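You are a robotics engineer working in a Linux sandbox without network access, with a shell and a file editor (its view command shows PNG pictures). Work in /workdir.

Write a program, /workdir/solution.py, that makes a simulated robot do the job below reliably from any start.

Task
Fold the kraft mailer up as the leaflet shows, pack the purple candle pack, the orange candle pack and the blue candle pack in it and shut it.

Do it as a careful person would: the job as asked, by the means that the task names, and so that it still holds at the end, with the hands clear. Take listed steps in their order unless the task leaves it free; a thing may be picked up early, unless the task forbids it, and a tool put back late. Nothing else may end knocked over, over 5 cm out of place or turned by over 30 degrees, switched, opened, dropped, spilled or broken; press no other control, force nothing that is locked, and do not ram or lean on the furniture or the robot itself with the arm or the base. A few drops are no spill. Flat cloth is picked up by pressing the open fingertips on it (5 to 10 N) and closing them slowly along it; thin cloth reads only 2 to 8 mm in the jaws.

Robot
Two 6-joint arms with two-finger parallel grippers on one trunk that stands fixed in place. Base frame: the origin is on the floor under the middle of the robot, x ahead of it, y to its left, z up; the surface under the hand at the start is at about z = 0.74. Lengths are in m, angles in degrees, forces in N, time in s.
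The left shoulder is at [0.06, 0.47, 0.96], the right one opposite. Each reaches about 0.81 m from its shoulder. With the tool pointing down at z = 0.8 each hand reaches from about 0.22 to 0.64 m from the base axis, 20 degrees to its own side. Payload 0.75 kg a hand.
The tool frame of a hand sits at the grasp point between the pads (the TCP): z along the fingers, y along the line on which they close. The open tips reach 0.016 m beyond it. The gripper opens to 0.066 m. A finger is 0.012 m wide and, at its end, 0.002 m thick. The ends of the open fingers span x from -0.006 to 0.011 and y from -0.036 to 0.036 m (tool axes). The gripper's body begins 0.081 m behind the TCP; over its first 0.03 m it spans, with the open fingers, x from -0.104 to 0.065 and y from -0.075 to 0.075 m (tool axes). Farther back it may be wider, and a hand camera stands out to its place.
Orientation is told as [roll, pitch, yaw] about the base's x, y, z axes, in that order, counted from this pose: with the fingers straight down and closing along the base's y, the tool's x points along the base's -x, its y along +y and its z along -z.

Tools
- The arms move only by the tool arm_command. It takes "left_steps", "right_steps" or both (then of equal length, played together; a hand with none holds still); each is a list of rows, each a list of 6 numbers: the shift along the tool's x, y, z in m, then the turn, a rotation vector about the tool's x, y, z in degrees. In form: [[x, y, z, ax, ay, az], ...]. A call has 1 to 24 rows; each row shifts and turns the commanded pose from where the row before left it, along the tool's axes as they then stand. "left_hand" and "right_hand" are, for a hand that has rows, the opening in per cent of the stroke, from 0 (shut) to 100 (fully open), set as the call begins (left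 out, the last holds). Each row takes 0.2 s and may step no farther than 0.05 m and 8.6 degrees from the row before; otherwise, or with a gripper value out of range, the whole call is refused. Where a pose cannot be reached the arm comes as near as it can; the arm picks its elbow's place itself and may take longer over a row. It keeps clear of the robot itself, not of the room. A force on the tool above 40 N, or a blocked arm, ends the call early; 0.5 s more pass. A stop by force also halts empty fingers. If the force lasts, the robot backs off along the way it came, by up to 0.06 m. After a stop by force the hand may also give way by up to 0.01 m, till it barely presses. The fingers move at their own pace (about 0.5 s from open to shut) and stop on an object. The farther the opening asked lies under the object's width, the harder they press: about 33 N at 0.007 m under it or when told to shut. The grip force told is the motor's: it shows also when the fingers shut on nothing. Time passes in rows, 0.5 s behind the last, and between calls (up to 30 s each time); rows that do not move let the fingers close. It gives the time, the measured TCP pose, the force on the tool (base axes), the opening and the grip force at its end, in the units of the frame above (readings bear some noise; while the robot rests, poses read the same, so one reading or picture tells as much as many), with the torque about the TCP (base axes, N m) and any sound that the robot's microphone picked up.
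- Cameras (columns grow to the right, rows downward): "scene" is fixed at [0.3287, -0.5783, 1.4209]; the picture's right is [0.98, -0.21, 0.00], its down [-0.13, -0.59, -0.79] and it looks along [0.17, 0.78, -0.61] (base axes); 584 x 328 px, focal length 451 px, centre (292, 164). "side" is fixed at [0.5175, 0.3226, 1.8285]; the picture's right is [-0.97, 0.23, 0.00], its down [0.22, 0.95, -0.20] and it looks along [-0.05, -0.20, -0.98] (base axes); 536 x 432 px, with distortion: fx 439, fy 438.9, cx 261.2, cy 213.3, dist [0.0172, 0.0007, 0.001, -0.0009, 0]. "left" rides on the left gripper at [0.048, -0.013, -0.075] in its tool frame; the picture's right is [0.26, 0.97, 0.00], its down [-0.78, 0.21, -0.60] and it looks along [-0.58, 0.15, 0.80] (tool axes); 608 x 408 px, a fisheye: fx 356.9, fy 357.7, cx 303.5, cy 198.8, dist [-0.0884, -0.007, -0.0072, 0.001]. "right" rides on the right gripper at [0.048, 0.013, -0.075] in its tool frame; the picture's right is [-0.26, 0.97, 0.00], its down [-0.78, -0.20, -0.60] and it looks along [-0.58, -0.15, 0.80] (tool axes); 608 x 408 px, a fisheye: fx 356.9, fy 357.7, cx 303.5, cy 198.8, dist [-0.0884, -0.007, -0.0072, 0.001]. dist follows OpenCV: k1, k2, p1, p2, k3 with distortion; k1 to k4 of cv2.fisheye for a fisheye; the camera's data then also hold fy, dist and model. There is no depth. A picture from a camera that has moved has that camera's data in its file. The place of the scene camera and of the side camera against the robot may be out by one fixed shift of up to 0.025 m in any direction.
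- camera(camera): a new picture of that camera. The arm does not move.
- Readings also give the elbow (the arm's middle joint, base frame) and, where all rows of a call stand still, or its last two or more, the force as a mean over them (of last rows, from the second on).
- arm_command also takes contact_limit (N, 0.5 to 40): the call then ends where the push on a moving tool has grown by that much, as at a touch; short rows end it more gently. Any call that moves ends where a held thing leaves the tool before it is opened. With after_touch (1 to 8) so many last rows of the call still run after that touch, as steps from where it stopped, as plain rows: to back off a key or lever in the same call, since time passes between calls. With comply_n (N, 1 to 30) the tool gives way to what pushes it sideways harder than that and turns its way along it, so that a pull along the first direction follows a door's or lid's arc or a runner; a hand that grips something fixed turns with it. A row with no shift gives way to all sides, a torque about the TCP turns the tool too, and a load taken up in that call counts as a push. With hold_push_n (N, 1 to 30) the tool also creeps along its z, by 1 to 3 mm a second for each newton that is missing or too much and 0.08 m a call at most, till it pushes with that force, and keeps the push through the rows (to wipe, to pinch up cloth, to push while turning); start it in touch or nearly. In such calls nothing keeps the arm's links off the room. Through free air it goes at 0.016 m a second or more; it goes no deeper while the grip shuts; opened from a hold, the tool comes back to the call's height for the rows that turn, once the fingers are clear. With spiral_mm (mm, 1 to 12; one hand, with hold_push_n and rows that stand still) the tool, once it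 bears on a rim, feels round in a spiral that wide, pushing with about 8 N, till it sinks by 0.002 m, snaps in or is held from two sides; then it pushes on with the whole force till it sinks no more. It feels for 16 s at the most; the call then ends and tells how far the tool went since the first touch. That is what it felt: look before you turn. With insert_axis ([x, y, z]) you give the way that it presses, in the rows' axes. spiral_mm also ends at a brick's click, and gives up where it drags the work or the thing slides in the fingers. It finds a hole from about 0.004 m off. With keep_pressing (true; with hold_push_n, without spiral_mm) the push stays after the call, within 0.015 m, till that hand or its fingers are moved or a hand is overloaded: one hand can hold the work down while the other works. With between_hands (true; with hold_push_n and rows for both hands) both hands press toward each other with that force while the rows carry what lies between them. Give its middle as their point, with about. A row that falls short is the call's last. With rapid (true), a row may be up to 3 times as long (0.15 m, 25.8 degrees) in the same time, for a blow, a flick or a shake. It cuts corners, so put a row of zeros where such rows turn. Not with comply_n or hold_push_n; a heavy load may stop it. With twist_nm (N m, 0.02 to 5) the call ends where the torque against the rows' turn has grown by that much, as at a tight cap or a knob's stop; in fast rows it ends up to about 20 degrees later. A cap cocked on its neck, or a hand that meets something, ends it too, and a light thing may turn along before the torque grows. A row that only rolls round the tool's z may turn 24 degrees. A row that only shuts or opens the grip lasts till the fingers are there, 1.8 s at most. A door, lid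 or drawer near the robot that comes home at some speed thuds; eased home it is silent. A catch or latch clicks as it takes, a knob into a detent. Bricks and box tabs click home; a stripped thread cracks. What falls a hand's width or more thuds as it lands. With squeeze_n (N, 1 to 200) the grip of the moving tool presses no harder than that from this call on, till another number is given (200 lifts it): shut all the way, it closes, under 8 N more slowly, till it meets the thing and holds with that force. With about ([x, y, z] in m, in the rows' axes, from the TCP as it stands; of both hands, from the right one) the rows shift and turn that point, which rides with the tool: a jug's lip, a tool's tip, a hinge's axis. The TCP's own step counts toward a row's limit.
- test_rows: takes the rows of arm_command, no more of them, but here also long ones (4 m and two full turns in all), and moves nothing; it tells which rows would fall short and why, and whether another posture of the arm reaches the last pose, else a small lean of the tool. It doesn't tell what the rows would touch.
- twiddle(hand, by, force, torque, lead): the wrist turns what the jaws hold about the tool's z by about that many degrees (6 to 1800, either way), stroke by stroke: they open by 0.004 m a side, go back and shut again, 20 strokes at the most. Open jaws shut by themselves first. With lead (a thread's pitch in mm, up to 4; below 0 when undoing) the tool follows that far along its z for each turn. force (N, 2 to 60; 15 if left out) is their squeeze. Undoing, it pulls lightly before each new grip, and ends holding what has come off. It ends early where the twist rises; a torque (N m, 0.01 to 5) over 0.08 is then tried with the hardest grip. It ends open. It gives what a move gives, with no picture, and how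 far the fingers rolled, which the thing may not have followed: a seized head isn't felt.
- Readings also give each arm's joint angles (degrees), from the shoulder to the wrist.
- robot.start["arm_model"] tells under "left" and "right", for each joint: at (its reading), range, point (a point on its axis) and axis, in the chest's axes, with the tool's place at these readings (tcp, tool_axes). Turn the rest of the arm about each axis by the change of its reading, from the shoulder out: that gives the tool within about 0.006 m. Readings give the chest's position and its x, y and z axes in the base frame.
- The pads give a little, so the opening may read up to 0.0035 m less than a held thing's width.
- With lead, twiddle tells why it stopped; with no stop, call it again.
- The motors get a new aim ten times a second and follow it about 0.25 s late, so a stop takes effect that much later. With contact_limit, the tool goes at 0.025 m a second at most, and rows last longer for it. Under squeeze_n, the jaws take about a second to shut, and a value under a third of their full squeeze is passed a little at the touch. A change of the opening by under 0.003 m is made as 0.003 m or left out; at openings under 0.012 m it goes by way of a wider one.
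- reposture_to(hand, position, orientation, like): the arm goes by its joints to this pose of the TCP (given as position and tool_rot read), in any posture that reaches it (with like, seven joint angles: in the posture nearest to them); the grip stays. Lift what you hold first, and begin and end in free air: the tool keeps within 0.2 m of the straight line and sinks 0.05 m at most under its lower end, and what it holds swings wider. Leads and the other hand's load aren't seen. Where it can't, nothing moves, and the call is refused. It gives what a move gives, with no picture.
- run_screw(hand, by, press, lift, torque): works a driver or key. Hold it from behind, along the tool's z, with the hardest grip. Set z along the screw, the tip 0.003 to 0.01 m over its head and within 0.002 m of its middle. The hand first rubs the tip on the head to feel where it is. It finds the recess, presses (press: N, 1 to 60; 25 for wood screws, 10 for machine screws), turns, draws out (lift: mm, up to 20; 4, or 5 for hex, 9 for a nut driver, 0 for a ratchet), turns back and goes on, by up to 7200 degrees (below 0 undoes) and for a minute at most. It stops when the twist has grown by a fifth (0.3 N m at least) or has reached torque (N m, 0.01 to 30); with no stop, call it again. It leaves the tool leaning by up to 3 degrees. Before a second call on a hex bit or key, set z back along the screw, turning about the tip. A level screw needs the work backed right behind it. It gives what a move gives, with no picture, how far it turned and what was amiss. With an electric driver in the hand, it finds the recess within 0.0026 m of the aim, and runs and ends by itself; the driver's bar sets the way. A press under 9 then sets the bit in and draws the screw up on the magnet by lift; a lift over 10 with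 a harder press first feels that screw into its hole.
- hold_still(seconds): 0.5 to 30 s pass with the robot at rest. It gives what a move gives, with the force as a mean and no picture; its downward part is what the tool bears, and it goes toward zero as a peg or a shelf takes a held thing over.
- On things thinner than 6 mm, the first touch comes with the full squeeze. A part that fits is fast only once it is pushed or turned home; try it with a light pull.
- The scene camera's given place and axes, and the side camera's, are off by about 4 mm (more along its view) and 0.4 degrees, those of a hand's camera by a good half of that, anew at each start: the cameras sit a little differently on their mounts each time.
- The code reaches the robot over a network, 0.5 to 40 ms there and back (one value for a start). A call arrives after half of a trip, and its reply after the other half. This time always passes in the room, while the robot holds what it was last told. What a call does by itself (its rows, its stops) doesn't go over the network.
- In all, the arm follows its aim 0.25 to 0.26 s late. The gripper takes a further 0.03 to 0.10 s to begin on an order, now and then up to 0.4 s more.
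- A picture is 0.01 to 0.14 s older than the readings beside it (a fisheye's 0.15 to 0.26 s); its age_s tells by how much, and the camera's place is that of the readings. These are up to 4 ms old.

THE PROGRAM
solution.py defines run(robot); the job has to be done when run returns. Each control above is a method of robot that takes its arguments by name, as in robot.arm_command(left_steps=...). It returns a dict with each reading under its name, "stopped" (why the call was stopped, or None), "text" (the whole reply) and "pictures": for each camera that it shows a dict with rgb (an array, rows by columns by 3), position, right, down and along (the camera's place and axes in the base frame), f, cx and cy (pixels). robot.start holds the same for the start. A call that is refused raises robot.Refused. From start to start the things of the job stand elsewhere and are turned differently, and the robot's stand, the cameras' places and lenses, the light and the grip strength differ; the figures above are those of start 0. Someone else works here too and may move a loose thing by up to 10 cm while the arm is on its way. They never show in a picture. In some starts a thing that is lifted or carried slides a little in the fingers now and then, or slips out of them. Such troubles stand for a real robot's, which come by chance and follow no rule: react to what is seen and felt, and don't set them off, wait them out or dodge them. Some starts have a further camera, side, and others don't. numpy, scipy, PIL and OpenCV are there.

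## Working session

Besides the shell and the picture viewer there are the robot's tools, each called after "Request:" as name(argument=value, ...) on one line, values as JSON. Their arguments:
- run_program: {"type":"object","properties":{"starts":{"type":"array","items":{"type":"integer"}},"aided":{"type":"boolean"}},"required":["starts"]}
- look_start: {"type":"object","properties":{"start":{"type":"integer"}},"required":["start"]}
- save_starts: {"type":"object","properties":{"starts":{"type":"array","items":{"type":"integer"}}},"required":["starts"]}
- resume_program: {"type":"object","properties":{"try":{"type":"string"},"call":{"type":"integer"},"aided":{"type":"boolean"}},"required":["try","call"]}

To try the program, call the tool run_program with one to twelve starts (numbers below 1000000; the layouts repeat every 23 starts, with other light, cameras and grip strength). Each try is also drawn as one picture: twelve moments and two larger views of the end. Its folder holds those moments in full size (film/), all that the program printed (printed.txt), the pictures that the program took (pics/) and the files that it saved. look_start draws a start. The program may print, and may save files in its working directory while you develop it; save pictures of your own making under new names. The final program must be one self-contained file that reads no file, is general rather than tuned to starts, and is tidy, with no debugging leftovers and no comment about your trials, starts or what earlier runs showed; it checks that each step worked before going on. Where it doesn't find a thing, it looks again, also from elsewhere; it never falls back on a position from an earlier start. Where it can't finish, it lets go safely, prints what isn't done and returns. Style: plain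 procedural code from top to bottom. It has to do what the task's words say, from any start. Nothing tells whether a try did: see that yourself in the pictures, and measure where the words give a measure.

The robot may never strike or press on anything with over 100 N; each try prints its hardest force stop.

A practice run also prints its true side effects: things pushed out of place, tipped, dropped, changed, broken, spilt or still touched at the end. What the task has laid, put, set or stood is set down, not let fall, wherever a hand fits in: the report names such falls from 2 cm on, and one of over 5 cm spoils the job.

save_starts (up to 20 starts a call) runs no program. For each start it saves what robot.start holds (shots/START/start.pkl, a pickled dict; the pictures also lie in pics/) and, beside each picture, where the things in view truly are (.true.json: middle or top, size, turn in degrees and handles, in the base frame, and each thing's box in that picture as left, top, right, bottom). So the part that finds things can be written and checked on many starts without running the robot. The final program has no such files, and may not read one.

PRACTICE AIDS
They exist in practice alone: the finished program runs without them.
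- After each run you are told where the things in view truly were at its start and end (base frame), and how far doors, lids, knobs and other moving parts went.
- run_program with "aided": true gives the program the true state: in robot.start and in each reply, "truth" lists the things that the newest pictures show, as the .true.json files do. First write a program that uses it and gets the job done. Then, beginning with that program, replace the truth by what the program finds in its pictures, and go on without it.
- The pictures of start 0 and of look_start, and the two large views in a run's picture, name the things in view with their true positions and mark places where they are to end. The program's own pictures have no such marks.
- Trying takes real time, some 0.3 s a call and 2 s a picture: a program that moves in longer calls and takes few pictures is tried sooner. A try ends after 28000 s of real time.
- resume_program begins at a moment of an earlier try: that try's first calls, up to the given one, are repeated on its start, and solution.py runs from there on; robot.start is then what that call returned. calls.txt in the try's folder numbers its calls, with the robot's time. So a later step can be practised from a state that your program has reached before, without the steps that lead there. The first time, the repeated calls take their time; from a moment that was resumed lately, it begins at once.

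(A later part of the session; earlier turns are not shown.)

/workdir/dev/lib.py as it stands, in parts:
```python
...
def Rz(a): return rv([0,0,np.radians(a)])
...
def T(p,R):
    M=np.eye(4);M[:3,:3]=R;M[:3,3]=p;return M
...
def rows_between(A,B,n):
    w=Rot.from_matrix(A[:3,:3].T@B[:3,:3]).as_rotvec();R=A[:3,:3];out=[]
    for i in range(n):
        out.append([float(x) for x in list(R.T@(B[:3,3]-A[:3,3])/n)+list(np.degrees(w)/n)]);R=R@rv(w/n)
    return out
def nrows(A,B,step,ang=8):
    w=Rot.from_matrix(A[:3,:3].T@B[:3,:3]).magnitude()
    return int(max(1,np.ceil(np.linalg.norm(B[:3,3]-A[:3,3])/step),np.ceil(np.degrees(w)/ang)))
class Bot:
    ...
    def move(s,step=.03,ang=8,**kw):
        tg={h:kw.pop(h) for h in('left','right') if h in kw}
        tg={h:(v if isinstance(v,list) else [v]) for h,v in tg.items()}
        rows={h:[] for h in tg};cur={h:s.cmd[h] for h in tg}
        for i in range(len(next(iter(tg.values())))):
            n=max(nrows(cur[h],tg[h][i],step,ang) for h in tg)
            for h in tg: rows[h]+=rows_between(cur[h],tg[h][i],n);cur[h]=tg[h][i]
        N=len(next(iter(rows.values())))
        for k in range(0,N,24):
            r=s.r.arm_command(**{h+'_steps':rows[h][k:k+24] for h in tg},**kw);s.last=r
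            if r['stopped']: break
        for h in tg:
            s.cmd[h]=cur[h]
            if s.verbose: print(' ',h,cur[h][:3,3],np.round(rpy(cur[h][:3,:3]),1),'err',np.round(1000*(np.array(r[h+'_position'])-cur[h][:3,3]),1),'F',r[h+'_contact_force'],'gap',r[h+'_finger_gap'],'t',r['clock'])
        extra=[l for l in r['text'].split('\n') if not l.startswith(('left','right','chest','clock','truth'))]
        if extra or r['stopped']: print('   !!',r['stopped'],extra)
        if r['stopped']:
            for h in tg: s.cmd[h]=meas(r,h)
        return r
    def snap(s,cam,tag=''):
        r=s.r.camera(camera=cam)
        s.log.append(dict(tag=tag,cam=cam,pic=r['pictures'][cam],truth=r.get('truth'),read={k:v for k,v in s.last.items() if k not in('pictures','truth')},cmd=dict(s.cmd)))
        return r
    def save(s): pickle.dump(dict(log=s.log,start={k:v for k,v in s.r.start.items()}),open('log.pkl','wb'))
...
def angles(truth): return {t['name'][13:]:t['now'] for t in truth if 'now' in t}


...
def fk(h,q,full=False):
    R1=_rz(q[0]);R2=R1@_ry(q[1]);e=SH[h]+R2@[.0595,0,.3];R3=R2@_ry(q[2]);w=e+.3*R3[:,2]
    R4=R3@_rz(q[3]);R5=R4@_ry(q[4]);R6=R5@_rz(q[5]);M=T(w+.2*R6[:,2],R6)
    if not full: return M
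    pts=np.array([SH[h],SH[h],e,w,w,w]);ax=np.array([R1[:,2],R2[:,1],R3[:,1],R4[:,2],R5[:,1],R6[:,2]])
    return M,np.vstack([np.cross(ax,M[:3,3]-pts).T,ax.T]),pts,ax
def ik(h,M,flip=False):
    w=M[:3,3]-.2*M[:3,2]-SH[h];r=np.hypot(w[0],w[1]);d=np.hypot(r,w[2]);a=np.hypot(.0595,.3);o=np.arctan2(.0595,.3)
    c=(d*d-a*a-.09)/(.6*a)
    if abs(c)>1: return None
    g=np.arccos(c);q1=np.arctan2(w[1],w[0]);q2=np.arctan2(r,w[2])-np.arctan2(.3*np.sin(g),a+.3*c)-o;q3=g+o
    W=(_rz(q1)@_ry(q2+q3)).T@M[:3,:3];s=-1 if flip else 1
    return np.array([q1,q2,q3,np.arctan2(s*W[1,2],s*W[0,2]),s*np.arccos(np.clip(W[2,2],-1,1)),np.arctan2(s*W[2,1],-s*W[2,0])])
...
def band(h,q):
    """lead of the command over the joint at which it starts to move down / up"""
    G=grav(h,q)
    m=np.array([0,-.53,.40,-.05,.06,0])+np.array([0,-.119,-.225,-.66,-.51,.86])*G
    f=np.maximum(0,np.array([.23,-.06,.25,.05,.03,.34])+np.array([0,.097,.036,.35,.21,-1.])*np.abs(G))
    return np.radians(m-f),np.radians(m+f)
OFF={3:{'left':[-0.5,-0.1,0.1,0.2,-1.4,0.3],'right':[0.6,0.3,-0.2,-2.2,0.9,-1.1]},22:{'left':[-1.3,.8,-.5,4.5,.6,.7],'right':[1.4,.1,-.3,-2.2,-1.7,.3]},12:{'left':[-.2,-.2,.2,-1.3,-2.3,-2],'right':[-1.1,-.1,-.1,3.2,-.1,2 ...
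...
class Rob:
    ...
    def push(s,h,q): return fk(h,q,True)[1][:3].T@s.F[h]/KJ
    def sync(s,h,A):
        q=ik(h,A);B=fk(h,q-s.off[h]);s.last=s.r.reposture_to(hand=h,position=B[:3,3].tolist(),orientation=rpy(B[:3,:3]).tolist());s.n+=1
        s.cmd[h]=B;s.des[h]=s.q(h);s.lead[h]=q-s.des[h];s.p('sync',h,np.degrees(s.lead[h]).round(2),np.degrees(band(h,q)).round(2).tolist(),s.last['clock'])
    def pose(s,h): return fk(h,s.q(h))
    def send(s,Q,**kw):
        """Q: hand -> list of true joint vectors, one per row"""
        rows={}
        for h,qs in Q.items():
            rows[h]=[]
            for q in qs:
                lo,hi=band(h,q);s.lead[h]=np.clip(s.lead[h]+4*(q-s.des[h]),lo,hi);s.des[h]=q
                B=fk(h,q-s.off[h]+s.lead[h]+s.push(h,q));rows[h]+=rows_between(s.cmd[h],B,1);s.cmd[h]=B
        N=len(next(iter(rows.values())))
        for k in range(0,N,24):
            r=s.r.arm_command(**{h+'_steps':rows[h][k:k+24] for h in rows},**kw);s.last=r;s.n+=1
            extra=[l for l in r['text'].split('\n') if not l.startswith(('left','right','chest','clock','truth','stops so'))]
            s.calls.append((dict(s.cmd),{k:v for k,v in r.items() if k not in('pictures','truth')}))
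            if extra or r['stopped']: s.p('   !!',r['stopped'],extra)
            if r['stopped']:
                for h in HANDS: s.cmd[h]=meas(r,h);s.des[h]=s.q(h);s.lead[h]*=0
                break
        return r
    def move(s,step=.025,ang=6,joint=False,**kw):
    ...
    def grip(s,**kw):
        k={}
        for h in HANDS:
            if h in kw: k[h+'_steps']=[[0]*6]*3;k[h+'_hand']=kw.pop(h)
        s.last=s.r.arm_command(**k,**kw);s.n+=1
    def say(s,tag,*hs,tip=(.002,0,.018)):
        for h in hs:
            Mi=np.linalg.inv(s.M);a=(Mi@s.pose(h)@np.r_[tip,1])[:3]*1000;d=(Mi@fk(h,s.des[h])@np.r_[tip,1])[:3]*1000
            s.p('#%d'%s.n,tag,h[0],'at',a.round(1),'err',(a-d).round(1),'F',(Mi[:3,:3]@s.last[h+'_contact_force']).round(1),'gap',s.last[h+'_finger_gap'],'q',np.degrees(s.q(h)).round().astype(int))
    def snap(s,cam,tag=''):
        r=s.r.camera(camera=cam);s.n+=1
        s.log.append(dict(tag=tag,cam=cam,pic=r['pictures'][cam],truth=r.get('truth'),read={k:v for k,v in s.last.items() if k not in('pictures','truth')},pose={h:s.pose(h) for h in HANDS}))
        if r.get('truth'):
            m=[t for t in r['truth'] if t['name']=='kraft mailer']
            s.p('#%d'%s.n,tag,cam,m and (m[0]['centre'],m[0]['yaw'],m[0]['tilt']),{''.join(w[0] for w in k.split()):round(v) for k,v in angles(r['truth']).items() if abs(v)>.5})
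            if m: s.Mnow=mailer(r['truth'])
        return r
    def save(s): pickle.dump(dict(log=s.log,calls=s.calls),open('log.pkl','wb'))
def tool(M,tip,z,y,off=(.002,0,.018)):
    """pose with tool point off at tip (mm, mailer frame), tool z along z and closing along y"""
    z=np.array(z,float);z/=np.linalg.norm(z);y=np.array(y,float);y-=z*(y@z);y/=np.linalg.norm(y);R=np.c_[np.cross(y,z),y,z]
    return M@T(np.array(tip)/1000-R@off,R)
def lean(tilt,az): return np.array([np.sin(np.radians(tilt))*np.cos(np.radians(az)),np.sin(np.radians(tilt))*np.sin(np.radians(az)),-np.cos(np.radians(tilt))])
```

View /workdir/m1.png

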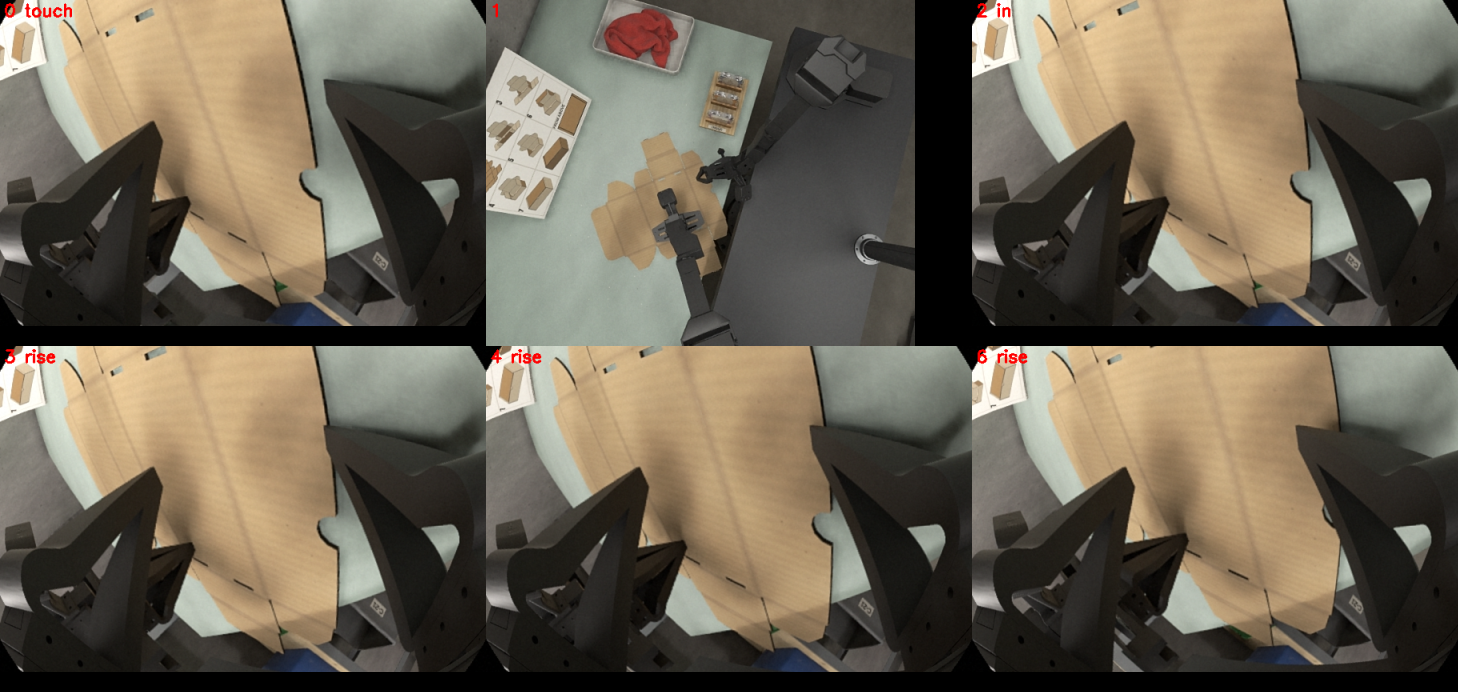

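```bash
cd /workdir; cat > solution.py <<'E'
import sys; sys.path.insert(0,'/workdir/dev')
from lib import *
def run(robot):
    M=T([.362,.038,.74],Rz(-51));b=Rob(robot,OFF[3],M)
    try: go(b,M)
    finally: b.save()
LO=(.002,.034,.018)
def sc(M,tip,tilt,az=90): return tool(M,tip,lean(tilt,az),-lean(tilt+90,az),LO)
def arc(a,r,x=45): return (x,-54-r*np.cos(np.radians(a)),1+r*np.sin(np.radians(a)))
def go(b,M):
    pin=lambda z:tool(M,(-60,35,z),lean(0,-20),(0,1,0))
    b.sync('left',pin(120));b.sync('right',sc(M,(45,-125,100),40))
    b.move(left=pin(20),right=sc(M,(45,-123,20),40),left_hand=0)
    b.move(left=pin(2),step=.006)
    b.F['left']=np.array([0,0,-10.]);b.move(left=pin(3),step=.006);b.say('pin','left')
    for tilt,f in((40,2),(25,2),(10,2)):
        b.move(right=[sc(M,(45,-123,20),tilt),sc(M,(45,-123,5),tilt)],step=.006)
        b.F['right']=np.array([0,0,-f]);b.move(right=sc(M,(45,-123,0),tilt),step=.003);b.say('touch','right',tip=LO)
        for y in(-119,-116,-113):
            b.move(right=sc(M,(45,y,0),tilt),step=.003);b.say('in','right',tip=LO)
        b.snap('right','in');b.F['right']*=0
        for a,r in((3,59),(6,59),(12,58),(20,55)):
            b.move(right=sc(M,arc(a,r),tilt),step=.003);b.say('rise','right',tip=LO);r=b.snap('right','rise')
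        if angles(r['truth']).get('front wall',0)>5: break
    else: return
    for top in(45,70,90,110,130):
        b.move(right=[sc(M,arc(a,52),tilt) for a in range(30,top+1,5)]);b.say('fold %d'%top,'right',tip=LO);b.snap('side','held')
        b.move(right=[sc(M,arc(a,52),tilt) for a in range(top,7,-5)]);b.snap('side','free')
    b.r.hold_still(seconds=10);b.snap('side','later');b.snap('scene','later')
E
```

```text
(no output)
```

Request:
run_program(starts=[3], aided=true)

```text
start 3: the program ran to its end; ended at 82 s after 71 calls; force stops 0; side effects: mailer is still touched; picture: runs/010_start3/film.png
truly, at the start (base frame, m): kraft mailer middle [0.362, 0.038, 0.741], turned -51.0 degrees; candle pack middle [0.321, -0.263, 0.787], turned -179.0 degrees; kraft mailer inside top [0.365, 0.041, 0.743], turned -51.0 degrees; candle pack middle [0.322, -0.327, 0.787], turned -179.0 degrees; candle pack middle [0.324, -0.391, 0.787], turned -179.0 degrees; kraft mailer front wall middle [0.295, -0.016, 0.741], turned to 0.0 degrees (shut 90.0, open 0.0); order rack middle [0.322, -0.327, 0.756], turned -179.0 degrees; kraft mailer left front ear middle [0.218, 0.08, 0.741], turned to -0.0 degrees (shut 90.0, open 0.0); kraft mailer right front ear middle [0.374, -0.112, 0.741], turned to -0.0 degrees (shut 90.0, open 0.0); kraft mailer left outer wall middle [0.277, 0.144, 0.741], turned to -0.0 degrees (shut 90.0, open 0.0); red t-shirt middle [0.67, -0.457, 0.767], its own corners (two of the hem, then the upper outer ends) [[0.644, -0.534, 0.745], [0.567, -0.38, 0.745], [0.695, -0.393, 0.745], [0.683, -0.478, 0.745]], the middle of its top edge [0.697, -0.39, 0.746], 19% lying open; kraft mailer right outer wall middle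 [0.448, -0.067, 0.741], turned to -0.0 degrees (shut 90.0, open 0.0); kraft mailer back wall middle [0.43, 0.093, 0.741], turned to -0.0 degrees (shut 90.0, open 0.0); kraft mailer left wall top middle [0.254, 0.171, 0.741], turned to -0.0 degrees (shut 90.0, open 0.0); plastic tray middle [0.65, -0.47, 0.758], turned -90.0 degrees; kraft mailer left back ear middle [0.35, 0.188, 0.741], turned to 0.0 degrees (shut 90.0, open 0.0)
truly, at the end (base frame, m): kraft mailer middle [0.382, 0.051, 0.741], turned -44.0 degrees; candle pack middle [0.321, -0.263, 0.787], turned -179.0 degrees; kraft mailer inside top [0.385, 0.054, 0.743], turned -44.0 degrees; candle pack middle [0.322, -0.327, 0.787], turned -179.0 degrees; candle pack middle [0.324, -0.391, 0.787], turned -179.0 degrees; kraft mailer front wall middle [0.322, -0.011, 0.742], turned to 0.1 degrees (shut 90.0, open 0.0); kraft mailer left back ear middle [0.352, 0.199, 0.742], turned to 0.1 degrees (shut 90.0, open 0.0); kraft mailer left outer wall middle [0.284, 0.146, 0.742], turned to 0.1 degrees (shut 90.0, open 0.0); kraft mailer back wall middle [0.442, 0.114, 0.741], turned to 0.0 degrees (shut 90.0, open 0.0); kraft mailer right front ear middle [0.413, -0.096, 0.742], turned to 0.0 degrees (shut 90.0, open 0.0); kraft mailer left wall top middle [0.258, 0.17, 0.742], turned to -0.0 degrees (shut 90.0, open 0.0); kraft mailer left front ear middle [0.234, 0.076, 0.742], turned to 0.1 degrees (shut 90.0, open 0.0); kraft mailer left lid wing middle [0.417, 0.255, 0.742], turned to 0.0 degrees (shut 90.0, open 0.0); kraft mailer left inner wall middle [0.233, 0.195, 0.742], turned to -0.0 degrees (shut 90.0, open 0.0); kraft mailer lid middle [0.501, 0.175, 0.742], turned to 0.0 degrees (shut 90.0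, open 0.0); kraft mailer right outer wall middle [0.48, -0.043, 0.742], turned to 0.1 degrees (shut 90.0, open 0.0)
truly, parts that move: kraft mailer front wall turns from 90 (shut) to 0 (open) degrees: 0 at the start, 0 to 11.6 on the way, 0.1 at the end; kraft mailer left front ear turns from 90 (shut) to 0 (open) degrees: -0 at the start, -0 to 0.1 on the way, 0.1 at the end; kraft mailer right front ear turns from 90 (shut) to 0 (open) degrees: -0 at the start, -0 to -0 on the way, 0 at the end; kraft mailer left outer wall turns from 90 (shut) to 0 (open) degrees: -0 at the start, -0 to 1.4 on the way, 0.1 at the end; kraft mailer right outer wall turns from 90 (shut) to 0 (open) degrees: -0 at the start, -0 to 0.6 on the way, 0.1 at the end; kraft mailer back wall turns from 90 (shut) to 0 (open) degrees: -0 at the start, -0 to 7.3 on the way, 0 at the end; kraft mailer left wall top turns from 90 (shut) to 0 (open) degrees: -0 at the start, -0 to -0 on the way, -0 at the end; kraft mailer left back ear turns from 90 (shut) to 0 (open) degrees: 0 at the start, 0 to 0.1 on the way, 0.1 at the end
```

```bash
cd /workdir; cat runs/010_start3/out.txt
```

```text
sync left [ 0.17 -2.05  0.3  -0.02 -0.45  0.4 ] [[-0.23, -2.1, -0.75, -0.1, -0.03, -0.34], [0.23, -0.76, -0.0, 0.0, 0.06, 0.34]] 1.6
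sync right [ 0.02 -0.35 -0.08  0.62 -0.4  -1.35] [[-0.23, -1.77, -0.67, -0.21, -0.08, -0.33], [0.23, -0.72, 0.05, -0.03, 0.05, 0.23]] 3.4
#5 pin l at [-62.2  34.2   1.8] err [-2.2 -0.8 -1.2] F [ 6.6 -1.5  8.6] gap 0.0 q [-51  40  91   0  50   0]
#7 touch r at [  45.9 -123.1    0.5] err [ 0.9 -0.1  0.5] F [-0.1 -2.9  5.2] gap 0.066 q [  66   31  119 -111   18   44]
#8 in r at [  46.  -123.1    0.4] err [ 1.  -4.1  0.4] F [  4.2 -12.8   9.6] gap 0.066 q [  66   31  119 -109   18   41]
#9 in r at [  45.4 -122.     0.4] err [ 0.4 -6.   0.4] F [  4.8 -14.4  10.9] gap 0.066 q [  66   31  118 -108   18   39]
#10 in r at [  44.1 -117.7    0.5] err [-0.9 -4.7  0.5] F [ 1.9 -8.6  5.4] gap 0.066 q [  66   31  117 -107   17   38]
#11 in right ([0.363, 0.039, 0.742], -50.0, 0) {}
#12 rise r at [  46.7 -114.6    4.7] err [ 1.7 -1.7  0.7] F [-1.9  0.2 -5. ] gap 0.066 q [  65   31  117 -106   17   37]
#13 rise right ([0.364, 0.039, 0.741], -50.0, 0) {}
#14 rise r at [  47.3 -114.2    7.7] err [ 2.3 -1.5  0.6] F [-0.3  0.4 -4.6] gap 0.066 q [  65   30  117 -104   17   35]
#15 rise right ([0.364, 0.039, 0.741], -50.0, 0) {}
#16 rise r at [  46.4 -112.1   13.7] err [ 1.4 -1.3  0.6] F [ 0.3 -0.5 -4.3] gap 0.066 q [  65   29  117 -100   17   31]
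#17 rise right ([0.364, 0.039, 0.741], -50.0, 0) {}
#18 rise r at [  46.3 -107.1   20.1] err [ 1.3 -1.4  0.3] F [-0.8 -1.3 -4. ] gap 0.066 q [ 65  29 116 -94  17  25]
#19 rise right ([0.364, 0.039, 0.741], -50.0, 0) {}
#21 touch r at [  46.3 -124.8    0.4] err [ 1.3 -1.8  0.4] F [ 2.1 -2.7  3.3] gap 0.066 q [ 63  32 108 -31  20 -39]
#22 in r at [  46.2 -124.1   -0.6] err [ 1.2 -5.1 -0.6] F [  2.8 -10.5   5.4] gap 0.066 q [ 63  32 107 -30  20 -40]
#23 in r at [  45.3 -120.3   -0.6] err [ 0.3 -4.3 -0.6] F [ 3.1 -9.2  4. ] gap 0.066 q [ 63  33 106 -29  20 -41]
#24 in r at [  44.8 -117.7   -0.4] err [-0.2 -4.7 -0.4] F [  3.1 -11.3   5.3] gap 0.066 q [ 62  33 106 -28  21 -42]
#25 in right ([0.364, 0.039, 0.741], -50.0, 0) {}
#26 rise r at [  45.6 -114.8    6.3] err [ 0.6 -1.8  2.2] F [-0.2  0.8 -4.4] gap 0.066 q [ 62  32 106 -28  21 -43]
#27 rise right ([0.364, 0.039, 0.741], -50.0, 0) {'fw': 1}
#28 rise r at [  45.  -113.7    7.8] err [ 0.  -1.1  0.6] F [-0.1 -1.4 -5.1] gap 0.066 q [ 62  32 105 -28  21 -42]
#29 rise right ([0.364, 0.039, 0.741], -50.0, 0) {'fw': 1}
#30 rise r at [  45.7 -112.2   13.9] err [ 0.7 -1.5  0.8] F [-0.8 -1.6 -5.5] gap 0.066 q [ 62  32 105 -27  22 -44]
#31 rise right ([0.364, 0.039, 0.741], -50.0, 0) {'fw': 1}
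#32 rise r at [  45.5 -107.4   21.1] err [ 0.5 -1.7  1.3] F [-0.  -2.3 -5.6] gap 0.066 q [ 62  31 104 -25  24 -46]
#33 rise right ([0.364, 0.039, 0.741], -50.0, 0) {'fw': 1}
#35 touch r at [  46.1 -124.2    0.1] err [ 1.1 -1.2  0.1] F [-0.4 -0.   2.6] gap 0.066 q [ 60  38  94  -5  39 -65]
#36 in r at [  45.6 -121.9   -0.8] err [ 0.6 -2.9 -0.8] F [ 3.1 -8.8  3.3] gap 0.066 q [ 60  39  93  -5  40 -66]
#37 in r at [  45.3 -119.5   -1.4] err [ 0.3 -3.5 -1.4] F [ 2.5 -9.5  4.6] gap 0.066 q [ 60  39  92  -5  40 -66]
#38 in r at [  45.2 -118.    -1.3] err [ 0.2 -5.  -1.3] F [  2.9 -10.7   3. ] gap 0.066 q [ 59  39  91  -5  41 -66]
#39 in right ([0.364, 0.039, 0.741], -50.0, 0) {'fw': 1}
#40 rise r at [  45.5 -117.4    2.4] err [ 0.5 -4.4 -1.7] F [ 0.6 -2.6 -7.2] gap 0.066 q [ 59  39  91  -5  42 -67]
#41 rise right ([0.364, 0.039, 0.742], -50.0, 0) {'fw': 4}
#42 rise r at [  45.7 -117.1    4.7] err [ 0.7 -4.4 -2.5] F [-0.3 -2.9 -7.1] gap 0.066 q [ 59  39  91  -5  42 -67]
#43 rise right ([0.364, 0.039, 0.742], -50.0, 0) {'fw': 5}
#44 rise r at [  46.6 -116.4   10.2] err [ 1.6 -5.7 -2.8] F [-0.4 -1.6 -7. ] gap 0.066 q [ 59  38  90  -5  43 -67]
#45 rise right ([0.365, 0.04, 0.743], -49.0, 2) {'fw': 6, 'bw': 2}
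#46 rise r at [  49.3 -112.8   16.5] err [ 4.3 -7.1 -3.3] F [ 1.9 -7.  -6.8] gap 0.066 q [ 59  38  89  -5  45 -67]
#47 rise right ([0.367, 0.04, 0.745], -48.0, 3) {'fw': 7, 'low': 1, 'bw': 3}
#48 fold 45 r at [ 57.3 -99.6  33.1] err [12.3 -8.8 -4.7] F [  8.4 -19.8   0. ] gap 0.066 q [ 58  38  85  -5  49 -68]
#49 held side ([0.374, 0.044, 0.748], -45.0, 7) {'fw': 12, 'low': 1, 'bw': 7}
#51 free side ([0.374, 0.045, 0.741], -45.0, 0) {'row': 1}
#52 fold 70 r at [ 44.7 -73.4  50.9] err [-0.3 -1.6  1.1] F [  2.6 -11.1   2. ] gap 0.066 q [ 58  40  78  -4  53 -69]
#53 held side ([0.374, 0.045, 0.741], -45.0, 0) {'row': 1}
#55 free side ([0.374, 0.045, 0.741], -45.0, 0) {'row': 1}
#56 fold 90 r at [ 46.1 -58.2  54.9] err [ 1.1 -4.2  1.9] F [  4.7 -20.8   3.4] gap 0.065 q [ 57  43  72  -4  57 -70]
#57 held side ([0.375, 0.045, 0.741], -45.0, 0) {}
#59 free side ([0.375, 0.046, 0.741], -45.0, 0) {}
#60 fold 110 r at [ 45.2 -41.6  54.7] err [ 0.2 -5.4  4.8] F [  7.5 -26.4   7.1] gap 0.064 q [ 57  46  65  -3  60 -71]
#61 held side ([0.383, 0.053, 0.741], -44.0, 0) {}
#63 free side ([0.382, 0.052, 0.741], -44.0, 0) {}
#64 fold 130 r at [ 44.6 -40.7  56.1] err [ -0.4 -20.2  15.3] F [  7.7 -27.1   6.4] gap 0.064 q [ 57  46  65  -4  60 -71]
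#65 held side ([0.384, 0.054, 0.741], -44.0, 0) {}
#68 free side ([0.383, 0.052, 0.741], -44.0, 0) {}
#69 later side ([0.382, 0.051, 0.741], -44.0, 0) {}
#70 later scene ([0.382, 0.051, 0.741], -44.0, 0) {}
```

```bash
cd /workdir; cat > solution.py <<'E'
import sys; sys.path.insert(0,'/workdir/dev')
from lib import *
def run(robot):
    M=T([.362,.038,.74],Rz(-51));b=Rob(robot,OFF[3],M)
    try: go(b,M)
    finally: b.save()
LO=(.002,-.034,.018)
def sc(M,tip,tilt,az=90): return tool(M,tip,lean(tilt,az),lean(tilt+90,az),LO)
X=75
def arc(a,r,x=X): return (x,-54-r*np.cos(np.radians(a)),1+r*np.sin(np.radians(a)))
def go(b,M):
    pin=lambda z:tool(M,(-75,-30,z),lean(25,-20),(1,0,0))
    b.sync('left',pin(120));b.sync('right',sc(M,(X,-125,100),5))
    b.move(left=pin(20),right=sc(M,(X,-123,20),5),left_hand=0)
    b.move(left=pin(2),step=.006)
    b.F['left']=np.array([0,0,-14.]);b.move(left=pin(3),step=.006);b.say('pin','left')
    for tilt,f in((5,1),(0,1)):
        b.move(right=[sc(M,(X,-123,20),tilt),sc(M,(X,-123,5),tilt)],step=.006)
        b.F['right']=np.array([0,0,-f]);b.move(right=sc(M,(X,-123,0),tilt),step=.003);b.say('touch','right',tip=LO)
        for y in(-119,-116,-114):
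            b.move(right=sc(M,(X,y,0),tilt),step=.003);b.say('in','right',tip=LO)
        b.snap('right','in');b.F['right']*=0
        for a,r in((3,60),(6,60),(12,60),(20,60),(30,60),(40,59)):
            b.move(right=sc(M,arc(a,r),tilt),step=.003);b.say('rise','right',tip=LO);r=b.snap('right','rise')
        if angles(r['truth']).get('front wall',0)>5: break
    else: return
    b.snap('side','held')
    for top in(45,70,90,105):
        b.move(right=[sc(M,arc(a,54),tilt) for a in range(40,top+1,5)]);b.say('fold %d'%top,'right',tip=LO);b.snap('right','held')
        b.move(right=[sc(M,arc(a,54),tilt) for a in range(top,20,-5)]);b.snap('right','free')
    b.r.hold_still(seconds=10);b.snap('side','later');b.snap('scene','later')
E
python3 - <<'E'
import sys; sys.path.insert(0,'/workdir/dev');sys.path.insert(0,'/workdir')
from solution import *
M=T([.362,.038,.74],Rz(-51))
print(np.degrees(ik('left',tool(M,(-75,-30,3),lean(25,-20),(1,0,0)))))
print(np.degrees(ik('right',sc(M,(X,-125,100),5))),np.degrees(ik('right',sc(M,arc(105,54),5))))
E
```

```text
[-56.8993  29.7349 116.7414 -32.9527  10.9111 113.4225]
[ 55.0411  28.3247  88.5726  -1.6219  58.3068 106.8355] [ 52.5692  47.9998  62.1269  -1.2927  65.0178 104.0655]
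```

```bash
cd /workdir; sed -i 's/lean(25,-20),(1,0,0))/lean(14,-20),(1,0,0))/' solution.py; grep -n "pin=" solution.py; ls runs
```

```text
12:    pin=lambda z:tool(M,(-75,-30,z),lean(14,-20),(1,0,0))
003_start0
004_start3
005_start12
005_start22
005_start3
006_start3
007_start3
008_start3
009_start3
010_start3
```

Request:
run_program(starts=[3], aided=true)

```text
start 3: the program ran to its end; ended at 32 s after 41 calls; force stops 0; side effects: mailer is still touched; picture: runs/011_start3/film.png
truly, at the start (base frame, m): kraft mailer middle [0.362, 0.038, 0.741], turned -51.0 degrees; candle pack middle [0.321, -0.263, 0.787], turned -179.0 degrees; kraft mailer inside top [0.365, 0.041, 0.743], turned -51.0 degrees; candle pack middle [0.322, -0.327, 0.787], turned -179.0 degrees; candle pack middle [0.324, -0.391, 0.787], turned -179.0 degrees; kraft mailer front wall middle [0.295, -0.016, 0.741], turned to 0.0 degrees (shut 90.0, open 0.0); order rack middle [0.322, -0.327, 0.756], turned -179.0 degrees; kraft mailer left front ear middle [0.218, 0.08, 0.741], turned to -0.0 degrees (shut 90.0, open 0.0); kraft mailer right front ear middle [0.374, -0.112, 0.741], turned to -0.0 degrees (shut 90.0, open 0.0); kraft mailer left outer wall middle [0.277, 0.144, 0.741], turned to -0.0 degrees (shut 90.0, open 0.0); red t-shirt middle [0.67, -0.457, 0.767], its own corners (two of the hem, then the upper outer ends) [[0.644, -0.534, 0.745], [0.567, -0.38, 0.745], [0.695, -0.393, 0.745], [0.683, -0.478, 0.745]], the middle of its top edge [0.697, -0.39, 0.746], 19% lying open; kraft mailer right outer wall middle [0.448, -0.067, 0.741], turned to -0.0 degrees (shut 90.0, open 0.0); kraft mailer back wall middle [0.43, 0.093, 0.741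], turned to -0.0 degrees (shut 90.0, open 0.0); kraft mailer left wall top middle [0.254, 0.171, 0.741], turned to -0.0 degrees (shut 90.0, open 0.0); plastic tray middle [0.65, -0.47, 0.758], turned -90.0 degrees; kraft mailer left back ear middle [0.35, 0.188, 0.741], turned to 0.0 degrees (shut 90.0, open 0.0)
truly, at the end (base frame, m): kraft mailer middle [0.363, 0.04, 0.741], turned -50.0 degrees; candle pack middle [0.321, -0.263, 0.787], turned -179.0 degrees; kraft mailer inside top [0.366, 0.042, 0.743], turned -50.0 degrees; candle pack middle [0.322, -0.327, 0.787], turned -179.0 degrees; candle pack middle [0.324, -0.391, 0.787], turned -179.0 degrees; kraft mailer left outer wall middle [0.276, 0.144, 0.742], turned to 0.0 degrees (shut 90.0, open 0.0); kraft mailer left front ear middle [0.218, 0.08, 0.742], turned to 0.0 degrees (shut 90.0, open 0.0); kraft mailer right front ear middle [0.377, -0.11, 0.742], turned to 0.0 degrees (shut 90.0, open 0.0); kraft mailer left wall top middle [0.253, 0.171, 0.742], turned to -0.0 degrees (shut 90.0, open 0.0); kraft mailer front wall middle [0.297, -0.016, 0.742], turned to 0.3 degrees (shut 90.0, open 0.0); kraft mailer right outer wall middle [0.45, -0.065, 0.742], turned to 0.0 degrees (shut 90.0, open 0.0); kraft mailer left back ear middle [0.349, 0.189, 0.742], turned to 0.0 degrees (shut 90.0, open 0.0); kraft mailer left inner wall middle [0.23, 0.198, 0.742], turned to -0.0 degrees (shut 90.0, open 0.0); kraft mailer right wall top middle [0.473, -0.092, 0.742], turned to -0.0 degrees (shut 90.0, open 0.0); kraft mailer back wall middle [0.43, 0.095, 0.742], turned to 0.0 degrees (shut 90.0, open 0.0); kraft mailer right inner wall middle [0.496, -0.119, 0.742], turned to -0.0 degrees (shut 90.0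, open 0.0)
truly, parts that move: kraft mailer front wall turns from 90 (shut) to 0 (open) degrees: 0 at the start, 0 to 1.9 on the way, 0.3 at the end; kraft mailer left front ear turns from 90 (shut) to 0 (open) degrees: -0 at the start, -0 to -0 on the way, 0 at the end; kraft mailer right front ear turns from 90 (shut) to 0 (open) degrees: -0 at the start, -0 to -0 on the way, 0 at the end; kraft mailer left outer wall turns from 90 (shut) to 0 (open) degrees: -0 at the start, -0 to -0 on the way, 0 at the end; kraft mailer right outer wall turns from 90 (shut) to 0 (open) degrees: -0 at the start, -0 to -0 on the way, 0 at the end; kraft mailer back wall turns from 90 (shut) to 0 (open) degrees: -0 at the start, -0 to -0 on the way, 0 at the end; kraft mailer left wall top turns from 90 (shut) to 0 (open) degrees: -0 at the start, -0 to -0 on the way, -0 at the end; kraft mailer left back ear turns from 90 (shut) to 0 (open) degrees: 0 at the start, 0 to 0 on the way, 0 at the end
```

```bash
cd /workdir; cat $(ls -d runs/* | tail -1)/out.txt
```

```text
sync left [ 0.37 -1.55 -0.13 -0.08 -0.12  0.15] [[-0.23, -1.87, -0.72, -0.21, -0.1, -0.3], [0.23, -0.73, 0.02, -0.03, 0.03, 0.34]] 2.7
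sync right [ 0.13 -0.51 -1.01  0.04 -0.15  0.34] [[-0.23, -2.08, -0.72, -0.19, 0.0, -0.33], [0.23, -0.75, 0.02, -0.03, 0.08, 0.34]] 4.6
#5 pin l at [-77.  -29.2   2.4] err [-2.   0.8 -0.6] F [ 5.1 -1.5 13. ] gap 0.0 q [-58  32 108  -7  27  88]
#7 touch r at [  75.3 -124.8   -0. ] err [ 0.3 -1.8 -0. ] F [0.5 1.5 2.8] gap 0.066 q [ 55  39  92  -2  45 107]
#8 in r at [  76.2 -122.1   -0.3] err [ 1.2 -3.1 -0.3] F [ 0.7 -9.   2.8] gap 0.066 q [ 55  40  91  -2  45 107]
#9 in r at [  75.8 -121.1   -0.8] err [ 0.8 -5.1 -0.8] F [  2.3 -12.6   3.5] gap 0.066 q [ 55  40  90  -2  46 107]
#10 in r at [  76.2 -120.4   -1.2] err [ 1.2 -6.4 -1.2] F [  2.5 -13.2   4. ] gap 0.066 q [ 55  40  89  -2  47 107]
#11 in right ([0.362, 0.038, 0.741], -51.0, 0) {}
#12 rise r at [  76.4 -119.6    1.2] err [ 1.4 -5.7 -2.9] F [ 0.5 -3.  -6.9] gap 0.066 q [ 55  40  89  -2  47 107]
#13 rise right ([0.363, 0.039, 0.741], -50.0, 0) {'fw': 2}
#14 rise r at [  75.7 -115.4    7.9] err [ 0.7 -1.7  0.6] F [-0.8 -1.2 -5.2] gap 0.066 q [ 55  40  88  -2  48 107]
#15 rise right ([0.363, 0.039, 0.741], -50.0, 0) {'fw': 1}
#16 rise r at [  75.8 -114.6   13. ] err [ 0.8 -1.9 -0.5] F [ 0.5 -1.6 -4.5] gap 0.066 q [ 55  39  88  -2  48 107]
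#17 rise right ([0.363, 0.039, 0.741], -50.0, 0) {'fw': 1}
#18 rise r at [  75.2 -111.7   22.1] err [ 0.2 -1.3  0.6] F [ 0.3  0.4 -5. ] gap 0.066 q [ 55  38  87  -2  50 107]
#19 rise right ([0.363, 0.039, 0.741], -50.0, 0) {'fw': 1}
#20 rise r at [  74.4 -107.4   31.6] err [-0.6 -1.4  0.6] F [-0.4 -1.1 -4.2] gap 0.066 q [ 55  38  86  -2  52 107]
#21 rise right ([0.363, 0.039, 0.741], -50.0, 0) {'fw': 1}
#22 rise r at [  75.  -101.1   39.7] err [ 0.  -1.9  0.7] F [ 1.5 -8.  -0.9] gap 0.066 q [ 54  38  84  -2  53 106]
#23 rise right ([0.363, 0.039, 0.741], -50.0, 0) {'fw': 1}
#25 touch r at [  75.8 -124.1    1.2] err [ 0.8 -1.1  1.2] F [ 2.4 -1.7  5.9] gap 0.0657 q [ 54  42  86   0  52 105]
#26 in r at [  75.4 -121.     1.5] err [ 0.4 -2.   1.5] F [  3.7 -12.4   6. ] gap 0.0657 q [ 54  43  84   0  53 105]
#27 in r at [  75.1 -119.     2.1] err [ 0.1 -3.   2.1] F [  2.4 -12.1   5. ] gap 0.0657 q [ 54  43  84   0  54 105]
#28 in r at [  74.6 -116.6    1.8] err [-0.4 -2.6  1.8] F [  2.  -11.8   5.2] gap 0.0657 q [ 54  43  83   0  54 105]
#29 in right ([0.363, 0.04, 0.741], -50.0, 0) {}
#30 rise r at [  74.3 -112.9    6.9] err [-0.7  1.   2.7] F [-0.5  4.4 -4.3] gap 0.066 q [ 54  43  83   0  54 105]
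#31 rise right ([0.363, 0.04, 0.741], -50.0, 0) {}
#32 rise r at [  74.6 -114.1    8.7] err [-0.4 -0.4  1.4] F [ 0.3  0.  -5.1] gap 0.066 q [ 54  43  83   0  54 105]
#33 rise right ([0.363, 0.04, 0.741], -50.0, 0) {}
#34 rise r at [  75.  -114.2   14.2] err [-0.  -1.5  0.7] F [ 0.4 -1.5 -4.6] gap 0.066 q [ 54  42  83   0  55 105]
#35 rise right ([0.363, 0.04, 0.741], -50.0, 0) {}
#36 rise r at [  74.3 -111.7   22.6] err [-0.7 -1.3  1.1] F [-0.2 -0.2 -4.7] gap 0.066 q [ 54  42  82   0  57 105]
#37 rise right ([0.363, 0.04, 0.741], -50.0, 0) {}
#38 rise r at [  74.8 -107.4   31. ] err [-0.2 -1.5 -0. ] F [-1.  -1.5 -5.4] gap 0.066 q [ 54  41  80   0  58 105]
#39 rise right ([0.363, 0.04, 0.741], -50.0, 0) {}
#40 rise r at [ 75.4 -99.4  41.2] err [ 0.4 -0.2  2.3] F [  3.1 -11.4   1.5] gap 0.066 q [ 54  41  78   0  61 104]
#41 rise right ([0.363, 0.04, 0.741], -50.0, 0) {}
```

```bash
cd /workdir; cat > solution.py <<'E'
import sys; sys.path.insert(0,'/workdir/dev')
from lib import *
def run(robot):
    M=T([.362,.038,.74],Rz(-51));b=Rob(robot,OFF[3],M)
    try: go(b,M)
    finally: b.save()
def pz(M,x,y,z,a,g,s=1):
    return tool(M,(x,y,z),lean(a,0),s*lean(a+90,0),(.002,-s*g/2000,.018))
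def go(b,M):
    h='right'
    b.sync(h,pz(M,91,-81,100,-2,62))
    for top in(20,35,55):
        Mn=getattr(b,'Mnow',M);b.M=Mn
        b.move(right=pz(Mn,91,-81,20,-2,62),right_hand=62/.66)
        b.move(right=pz(Mn,91,-81,2,-2,62),step=.006)
        b.F[h]=np.array([0,0,-12.]);b.move(right=pz(Mn,91,-81,3,-2,62),step=.006);b.say('press',h,tip=(.002,-.031,.018));b.snap(h,'press')
        b.grip(right=0,squeeze_n=8);g=b.last['right_finger_gap']*1000;B=(.002,-g/2000,.018);b.say('squeeze',h,tip=B);b.snap(h,'sq')
        x=(np.linalg.inv(Mn)@b.pose(h)@np.r_[B,1])[0]*1000
        for a in (3,10,top):
            b.move(right=pz(Mn,x,-81,3,a,g),ang=3);b.say('rot',h,tip=B);r=b.snap(h,'rot%d'%a)
        b.snap('scene')
        b.grip(right=100);b.F[h]*=0;b.move(right=pz(Mn,x,-81,70,top,g));b.snap(h,'free');b.snap('side','free')
        b.move(right=pz(Mn,91,-81,70,-2,62))
E
python3 - <<'E'
import sys; sys.path.insert(0,'/workdir/dev');sys.path.insert(0,'/workdir')
from solution import *
M=T([.362,.038,.74],Rz(-51))
for s in(1,-1):
  for a in(-2,55): print(s,np.degrees(ik('right',pz(M,91,-81,3,a,62,s))))
E
```

```text
1 [  48.0575   41.2274   87.2426    2.5331   51.2424 -172.5235]
1 [  69.2157   61.1004   61.0086  -45.1175   92.5397 -137.1113]
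-1 [47.9825 41.8287 86.0207  2.5118 51.8649  7.4362]
-1 [ 69.0056  61.8311  59.442  -45.2627  93.002   42.1688]
```

Request:
run_program(starts=[3], aided=true)

```text
start 3: the program crashed; ended at 17 s after 16 calls; force stops 0; side effects: mailer front is still touched; picture: runs/012_start3/film.png
truly, at the start (base frame, m): kraft mailer middle [0.362, 0.038, 0.741], turned -51.0 degrees; candle pack middle [0.321, -0.263, 0.787], turned -179.0 degrees; kraft mailer inside top [0.365, 0.041, 0.743], turned -51.0 degrees; candle pack middle [0.322, -0.327, 0.787], turned -179.0 degrees; candle pack middle [0.324, -0.391, 0.787], turned -179.0 degrees; kraft mailer front wall middle [0.295, -0.016, 0.741], turned to 0.0 degrees (shut 90.0, open 0.0); order rack middle [0.322, -0.327, 0.756], turned -179.0 degrees; kraft mailer left front ear middle [0.218, 0.08, 0.741], turned to -0.0 degrees (shut 90.0, open 0.0); kraft mailer right front ear middle [0.374, -0.112, 0.741], turned to -0.0 degrees (shut 90.0, open 0.0); kraft mailer left outer wall middle [0.277, 0.144, 0.741], turned to -0.0 degrees (shut 90.0, open 0.0); red t-shirt middle [0.67, -0.457, 0.767], its own corners (two of the hem, then the upper outer ends) [[0.644, -0.534, 0.745], [0.567, -0.38, 0.745], [0.695, -0.393, 0.745], [0.683, -0.478, 0.745]], the middle of its top edge [0.697, -0.39, 0.746], 19% lying open; kraft mailer right outer wall middle [0.448, -0.067, 0.741], turned to -0.0 degrees (shut 90.0, open 0.0); kraft mailer back wall middle [0.43, 0.093, 0.741], turned to -0.0 degrees (shut 90.0, open 0.0); kraft mailer left wall top middle [0.254, 0.171, 0.741], turned to -0.0 degrees (shut 90.0, open 0.0); plastic tray middle [0.65, -0.47, 0.758], turned -90.0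 degrees; kraft mailer left back ear middle [0.35, 0.188, 0.741], turned to 0.0 degrees (shut 90.0, open 0.0)
truly, at the end (base frame, m): kraft mailer middle [0.363, 0.038, 0.742], turned -51.0 degrees; candle pack middle [0.321, -0.263, 0.787], turned -179.0 degrees; kraft mailer inside top [0.366, 0.041, 0.743], turned -51.0 degrees; candle pack middle [0.322, -0.327, 0.787], turned -179.0 degrees; candle pack middle [0.324, -0.391, 0.787], turned -179.0 degrees; kraft mailer right front ear middle [0.374, -0.111, 0.744], turned to 6.0 degrees (shut 90.0, open 0.0); kraft mailer right outer wall middle [0.448, -0.068, 0.742], turned to 0.0 degrees (shut 90.0, open 0.0); kraft mailer right wall top middle [0.47, -0.096, 0.742], turned to -0.0 degrees (shut 90.0, open 0.0); kraft mailer front wall middle [0.296, -0.015, 0.742], turned to 0.0 degrees (shut 90.0, open 0.0); kraft mailer right inner wall middle [0.492, -0.124, 0.742], turned to -0.0 degrees (shut 90.0, open 0.0); kraft mailer right back ear middle [0.507, -0.005, 0.742], turned to 0.0 degrees (shut 90.0, open 0.0); kraft mailer back wall middle [0.431, 0.092, 0.742], turned to -0.0 degrees (shut 90.0, open 0.0); order rack middle [0.322, -0.327, 0.756], turned -179.0 degrees; kraft mailer left front ear middle [0.219, 0.082, 0.742], turned to 0.0 degrees (shut 90.0, open 0.0); kraft mailer right lid wing middle [0.569, 0.055, 0.742], turned to 0.0 degrees (shut 90.0, open 0.0); kraft mailer left outer wall middle [0.278, 0.145, 0.742], turned to 0.0 degrees (shut 90.0, open 0.0)
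truly, parts that move: kraft mailer front wall turns from 90 (shut) to 0 (open) degrees: 0 at the start, 0 to 0 on the way, 0 at the end; kraft mailer left front ear turns from 90 (shut) to 0 (open) degrees: -0 at the start, -0 to -0 on the way, 0 at the end; kraft mailer right front ear turns from 90 (shut) to 0 (open) degrees: -0 at the start, -0 to 24.1 on the way, 6 at the end; kraft mailer left outer wall turns from 90 (shut) to 0 (open) degrees: -0 at the start, -0 to -0 on the way, 0 at the end; kraft mailer right outer wall turns from 90 (shut) to 0 (open) degrees: -0 at the start, -0 to -0 on the way, 0 at the end; kraft mailer back wall turns from 90 (shut) to 0 (open) degrees: -0 at the start, -0 to -0 on the way, -0 at the end; kraft mailer left wall top turns from 90 (shut) to 0 (open) degrees: -0 at the start, -0 to -0 on the way, -0 at the end; kraft mailer left back ear turns from 90 (shut) to 0 (open) degrees: 0 at the start, 0 to 0 on the way, 0 at the end
Traceback (most recent call last):
  File "solution.py", line 5, in run
    try: go(b,M)
         ~~^^^^^
  File "solution.py", line 22, in go
    b.grip(right=100);b.F[h]*=0;b.move(right=pz(Mn,x,-81,70,top,g));b.snap(h,'free');b.snap('side','free')
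                                ~~~~~~^^^^^^^^^^^^^^^^^^^^^^^^^^^^^
  File "/workdir/dev/lib.py", line 141, in move
    return s.send(Q,**kw)
           ~~~~~~^^^^^^^^
  File "/workdir/dev/lib.py", line 116, in send
    r=s.r.arm_command(**{h+'_steps':rows[h][k:k+24] for h in rows},**kw);s.last=r;s.n+=1
Refused: row 1 steps farther than a row can; nothing moved
```

```bash
cd /workdir; cat $(ls -d runs/* | tail -1)/out.txt
```

```text
sync right [ 0.18 -0.56 -0.85  0.12 -0.2  -0.19] [[-0.23, -2.11, -0.7, -0.09, 0.06, -0.34], [0.23, -0.76, 0.04, 0.04, 0.15, 0.33]] 3.1
#4 press r at [ 92.2 -83.4   0.8] err [ 1.2 -2.4 -2.2] F [ 1.4  1.1 10. ] gap 0.062 q [  48   41   88    2   51 -173]
#5 press right ([0.362, 0.038, 0.742], -51.0, 0) {}
#6 squeeze r at [ 93.6 -84.2   0.7] err [-0.7 -3.2 -2.2] F [ 0.6 -1.3 10. ] gap 0.0554 q [  48   41   88    3   51 -173]
#7 sq right ([0.362, 0.037, 0.742], -51.0, 0) {}
#8 rot r at [ 93.5 -83.9   0.8] err [-0.1 -2.9 -2.2] F [ 2.1 -8.1 12. ] gap 0.0554 q [  50   41   87   -4   53 -166]
#9 rot3 right ([0.363, 0.037, 0.742], -51.0, 0) {'rfe': 6}
#10 rot r at [ 93.5 -83.7   1.3] err [-0.1 -2.7 -1.7] F [ 2.9 -6.  12.7] gap 0.0551 q [  53   42   85  -11   56 -159]
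#11 rot10 right ([0.363, 0.037, 0.742], -51.0, 0) {'rfe': 14}
#12 rot r at [ 93.9 -83.3   1.5] err [ 0.4 -2.3 -1.5] F [ 2.6 -7.8 13. ] gap 0.0535 q [  58   45   81  -21   63 -150]
#13 rot20 right ([0.363, 0.037, 0.742], -51.0, 0) {'rfe': 24}
#14  scene ([0.363, 0.037, 0.742], -51.0, 0) {'rfe': 24}
```

```bash
cd /workdir; python3 - <<'E'
s=open('dev/lib.py').read()
a=s.index("        rows={}\n        for h,qs in Q.items():");b=s.index("        N=len(next(iter(rows.values())))\n        for k in range(0,N,24):\n            r=s.r.arm_command(**{h+'_steps':rows[h][k:k+24] for h in rows},**kw);s.last=r;s.n+=1")
s=s[:a]+'''        rows={h:[] for h in Q}
        for qs in zip(*Q.values()):
            B={}
            for h,q in zip(Q,qs):
                lo,hi=band(h,q);s.lead[h]=np.clip(s.lead[h]+4*(q-s.des[h]),lo,hi);s.des[h]=q
                B[h]=fk(h,q-s.off[h]+s.lead[h]+s.push(h,q))
            n=max(nrows(s.cmd[h],B[h],.049,8.5) for h in Q)
            for h in Q: rows[h]+=rows_between(s.cmd[h],B[h],n);s.cmd[h]=B[h]
'''+s[b:]
open('dev/lib.py','w').write(s)
E
cat > solution.py <<'E'
import sys; sys.path.insert(0,'/workdir/dev')
from lib import *
def run(robot):
    M=T([.362,.038,.74],Rz(-51));b=Rob(robot,OFF[3],M)
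    try: go(b,M)
    finally: b.save()
def pz(M,x,y,z,a,g,s=-1):
    return tool(M,(x,y,z),lean(a,0),s*lean(a+90,0),(.002,-s*g/2000,.018))
def go(b,M):
    h='right'
    b.sync(h,pz(M,91,-81,100,-2,62))
    def press(x,g,a=-2):
        b.move(right=pz(b.M,x,-81,20,a,g),right_hand=g/.66)
        b.move(right=pz(b.M,x,-81,2,a,g),step=.006)
        b.F[h]=np.array([0,0,-10.]);b.move(right=pz(b.M,x,-81,3,a,g),step=.006);b.say('press',h,tip=(.002,g/2000,.018))
    def free(x,a,g,g2):
        b.grip(right=g2/.66);b.F[h]*=0;b.move(right=T(b.pose(h)[:3,3]-.06*b.pose(h)[:3,2],b.pose(h)[:3,:3]));b.snap(h,'free');b.snap('side','free');b.M=b.Mnow
        b.move(right=pz(b.M,x,-81,80,-2,62))
    for top in(45,):
        press(91,62)
        b.grip(right=0,squeeze_n=8);g=b.last['right_finger_gap']*1000;B=(.002,g/2000,.018);b.say('squeeze',h,tip=B)
        x=(np.linalg.inv(b.M)@b.pose(h)@np.r_[B,1])[0]*1000
        for a in (10,30,top):
            b.move(right=pz(b.M,x,-81,3,a,g),ang=3);b.say('rot',h,tip=B);r=b.snap(h,'rot%d'%a)
        free(x,top,g,66)
    for top,g1 in((0,30),(0,12),(20,12),(40,12)):
        press(93,64,0)
        for g in np.linspace(64,g1,8)[1:]:
            b.move(right=pz(b.M,93,-81,3,0,g),right_hand=g/.66,squeeze_n=20)
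        b.say('closed',h,tip=(.002,g/2000,.018));b.snap(h,'closed')
        if top: b.move(right=pz(b.M,93,-81,3,top,g),ang=4);b.snap(h,'over')
        b.snap('scene')
        b.move(right=pz(b.M,93,-81,3,0,g),ang=4);b.F[h]*=0
        b.move(right=pz(b.M,93,-81,8,0,g),ang=4)
        free(93,0,g,66)
    b.r.hold_still(seconds=20);b.snap('side','later')
E
```

```text
(no output)
```

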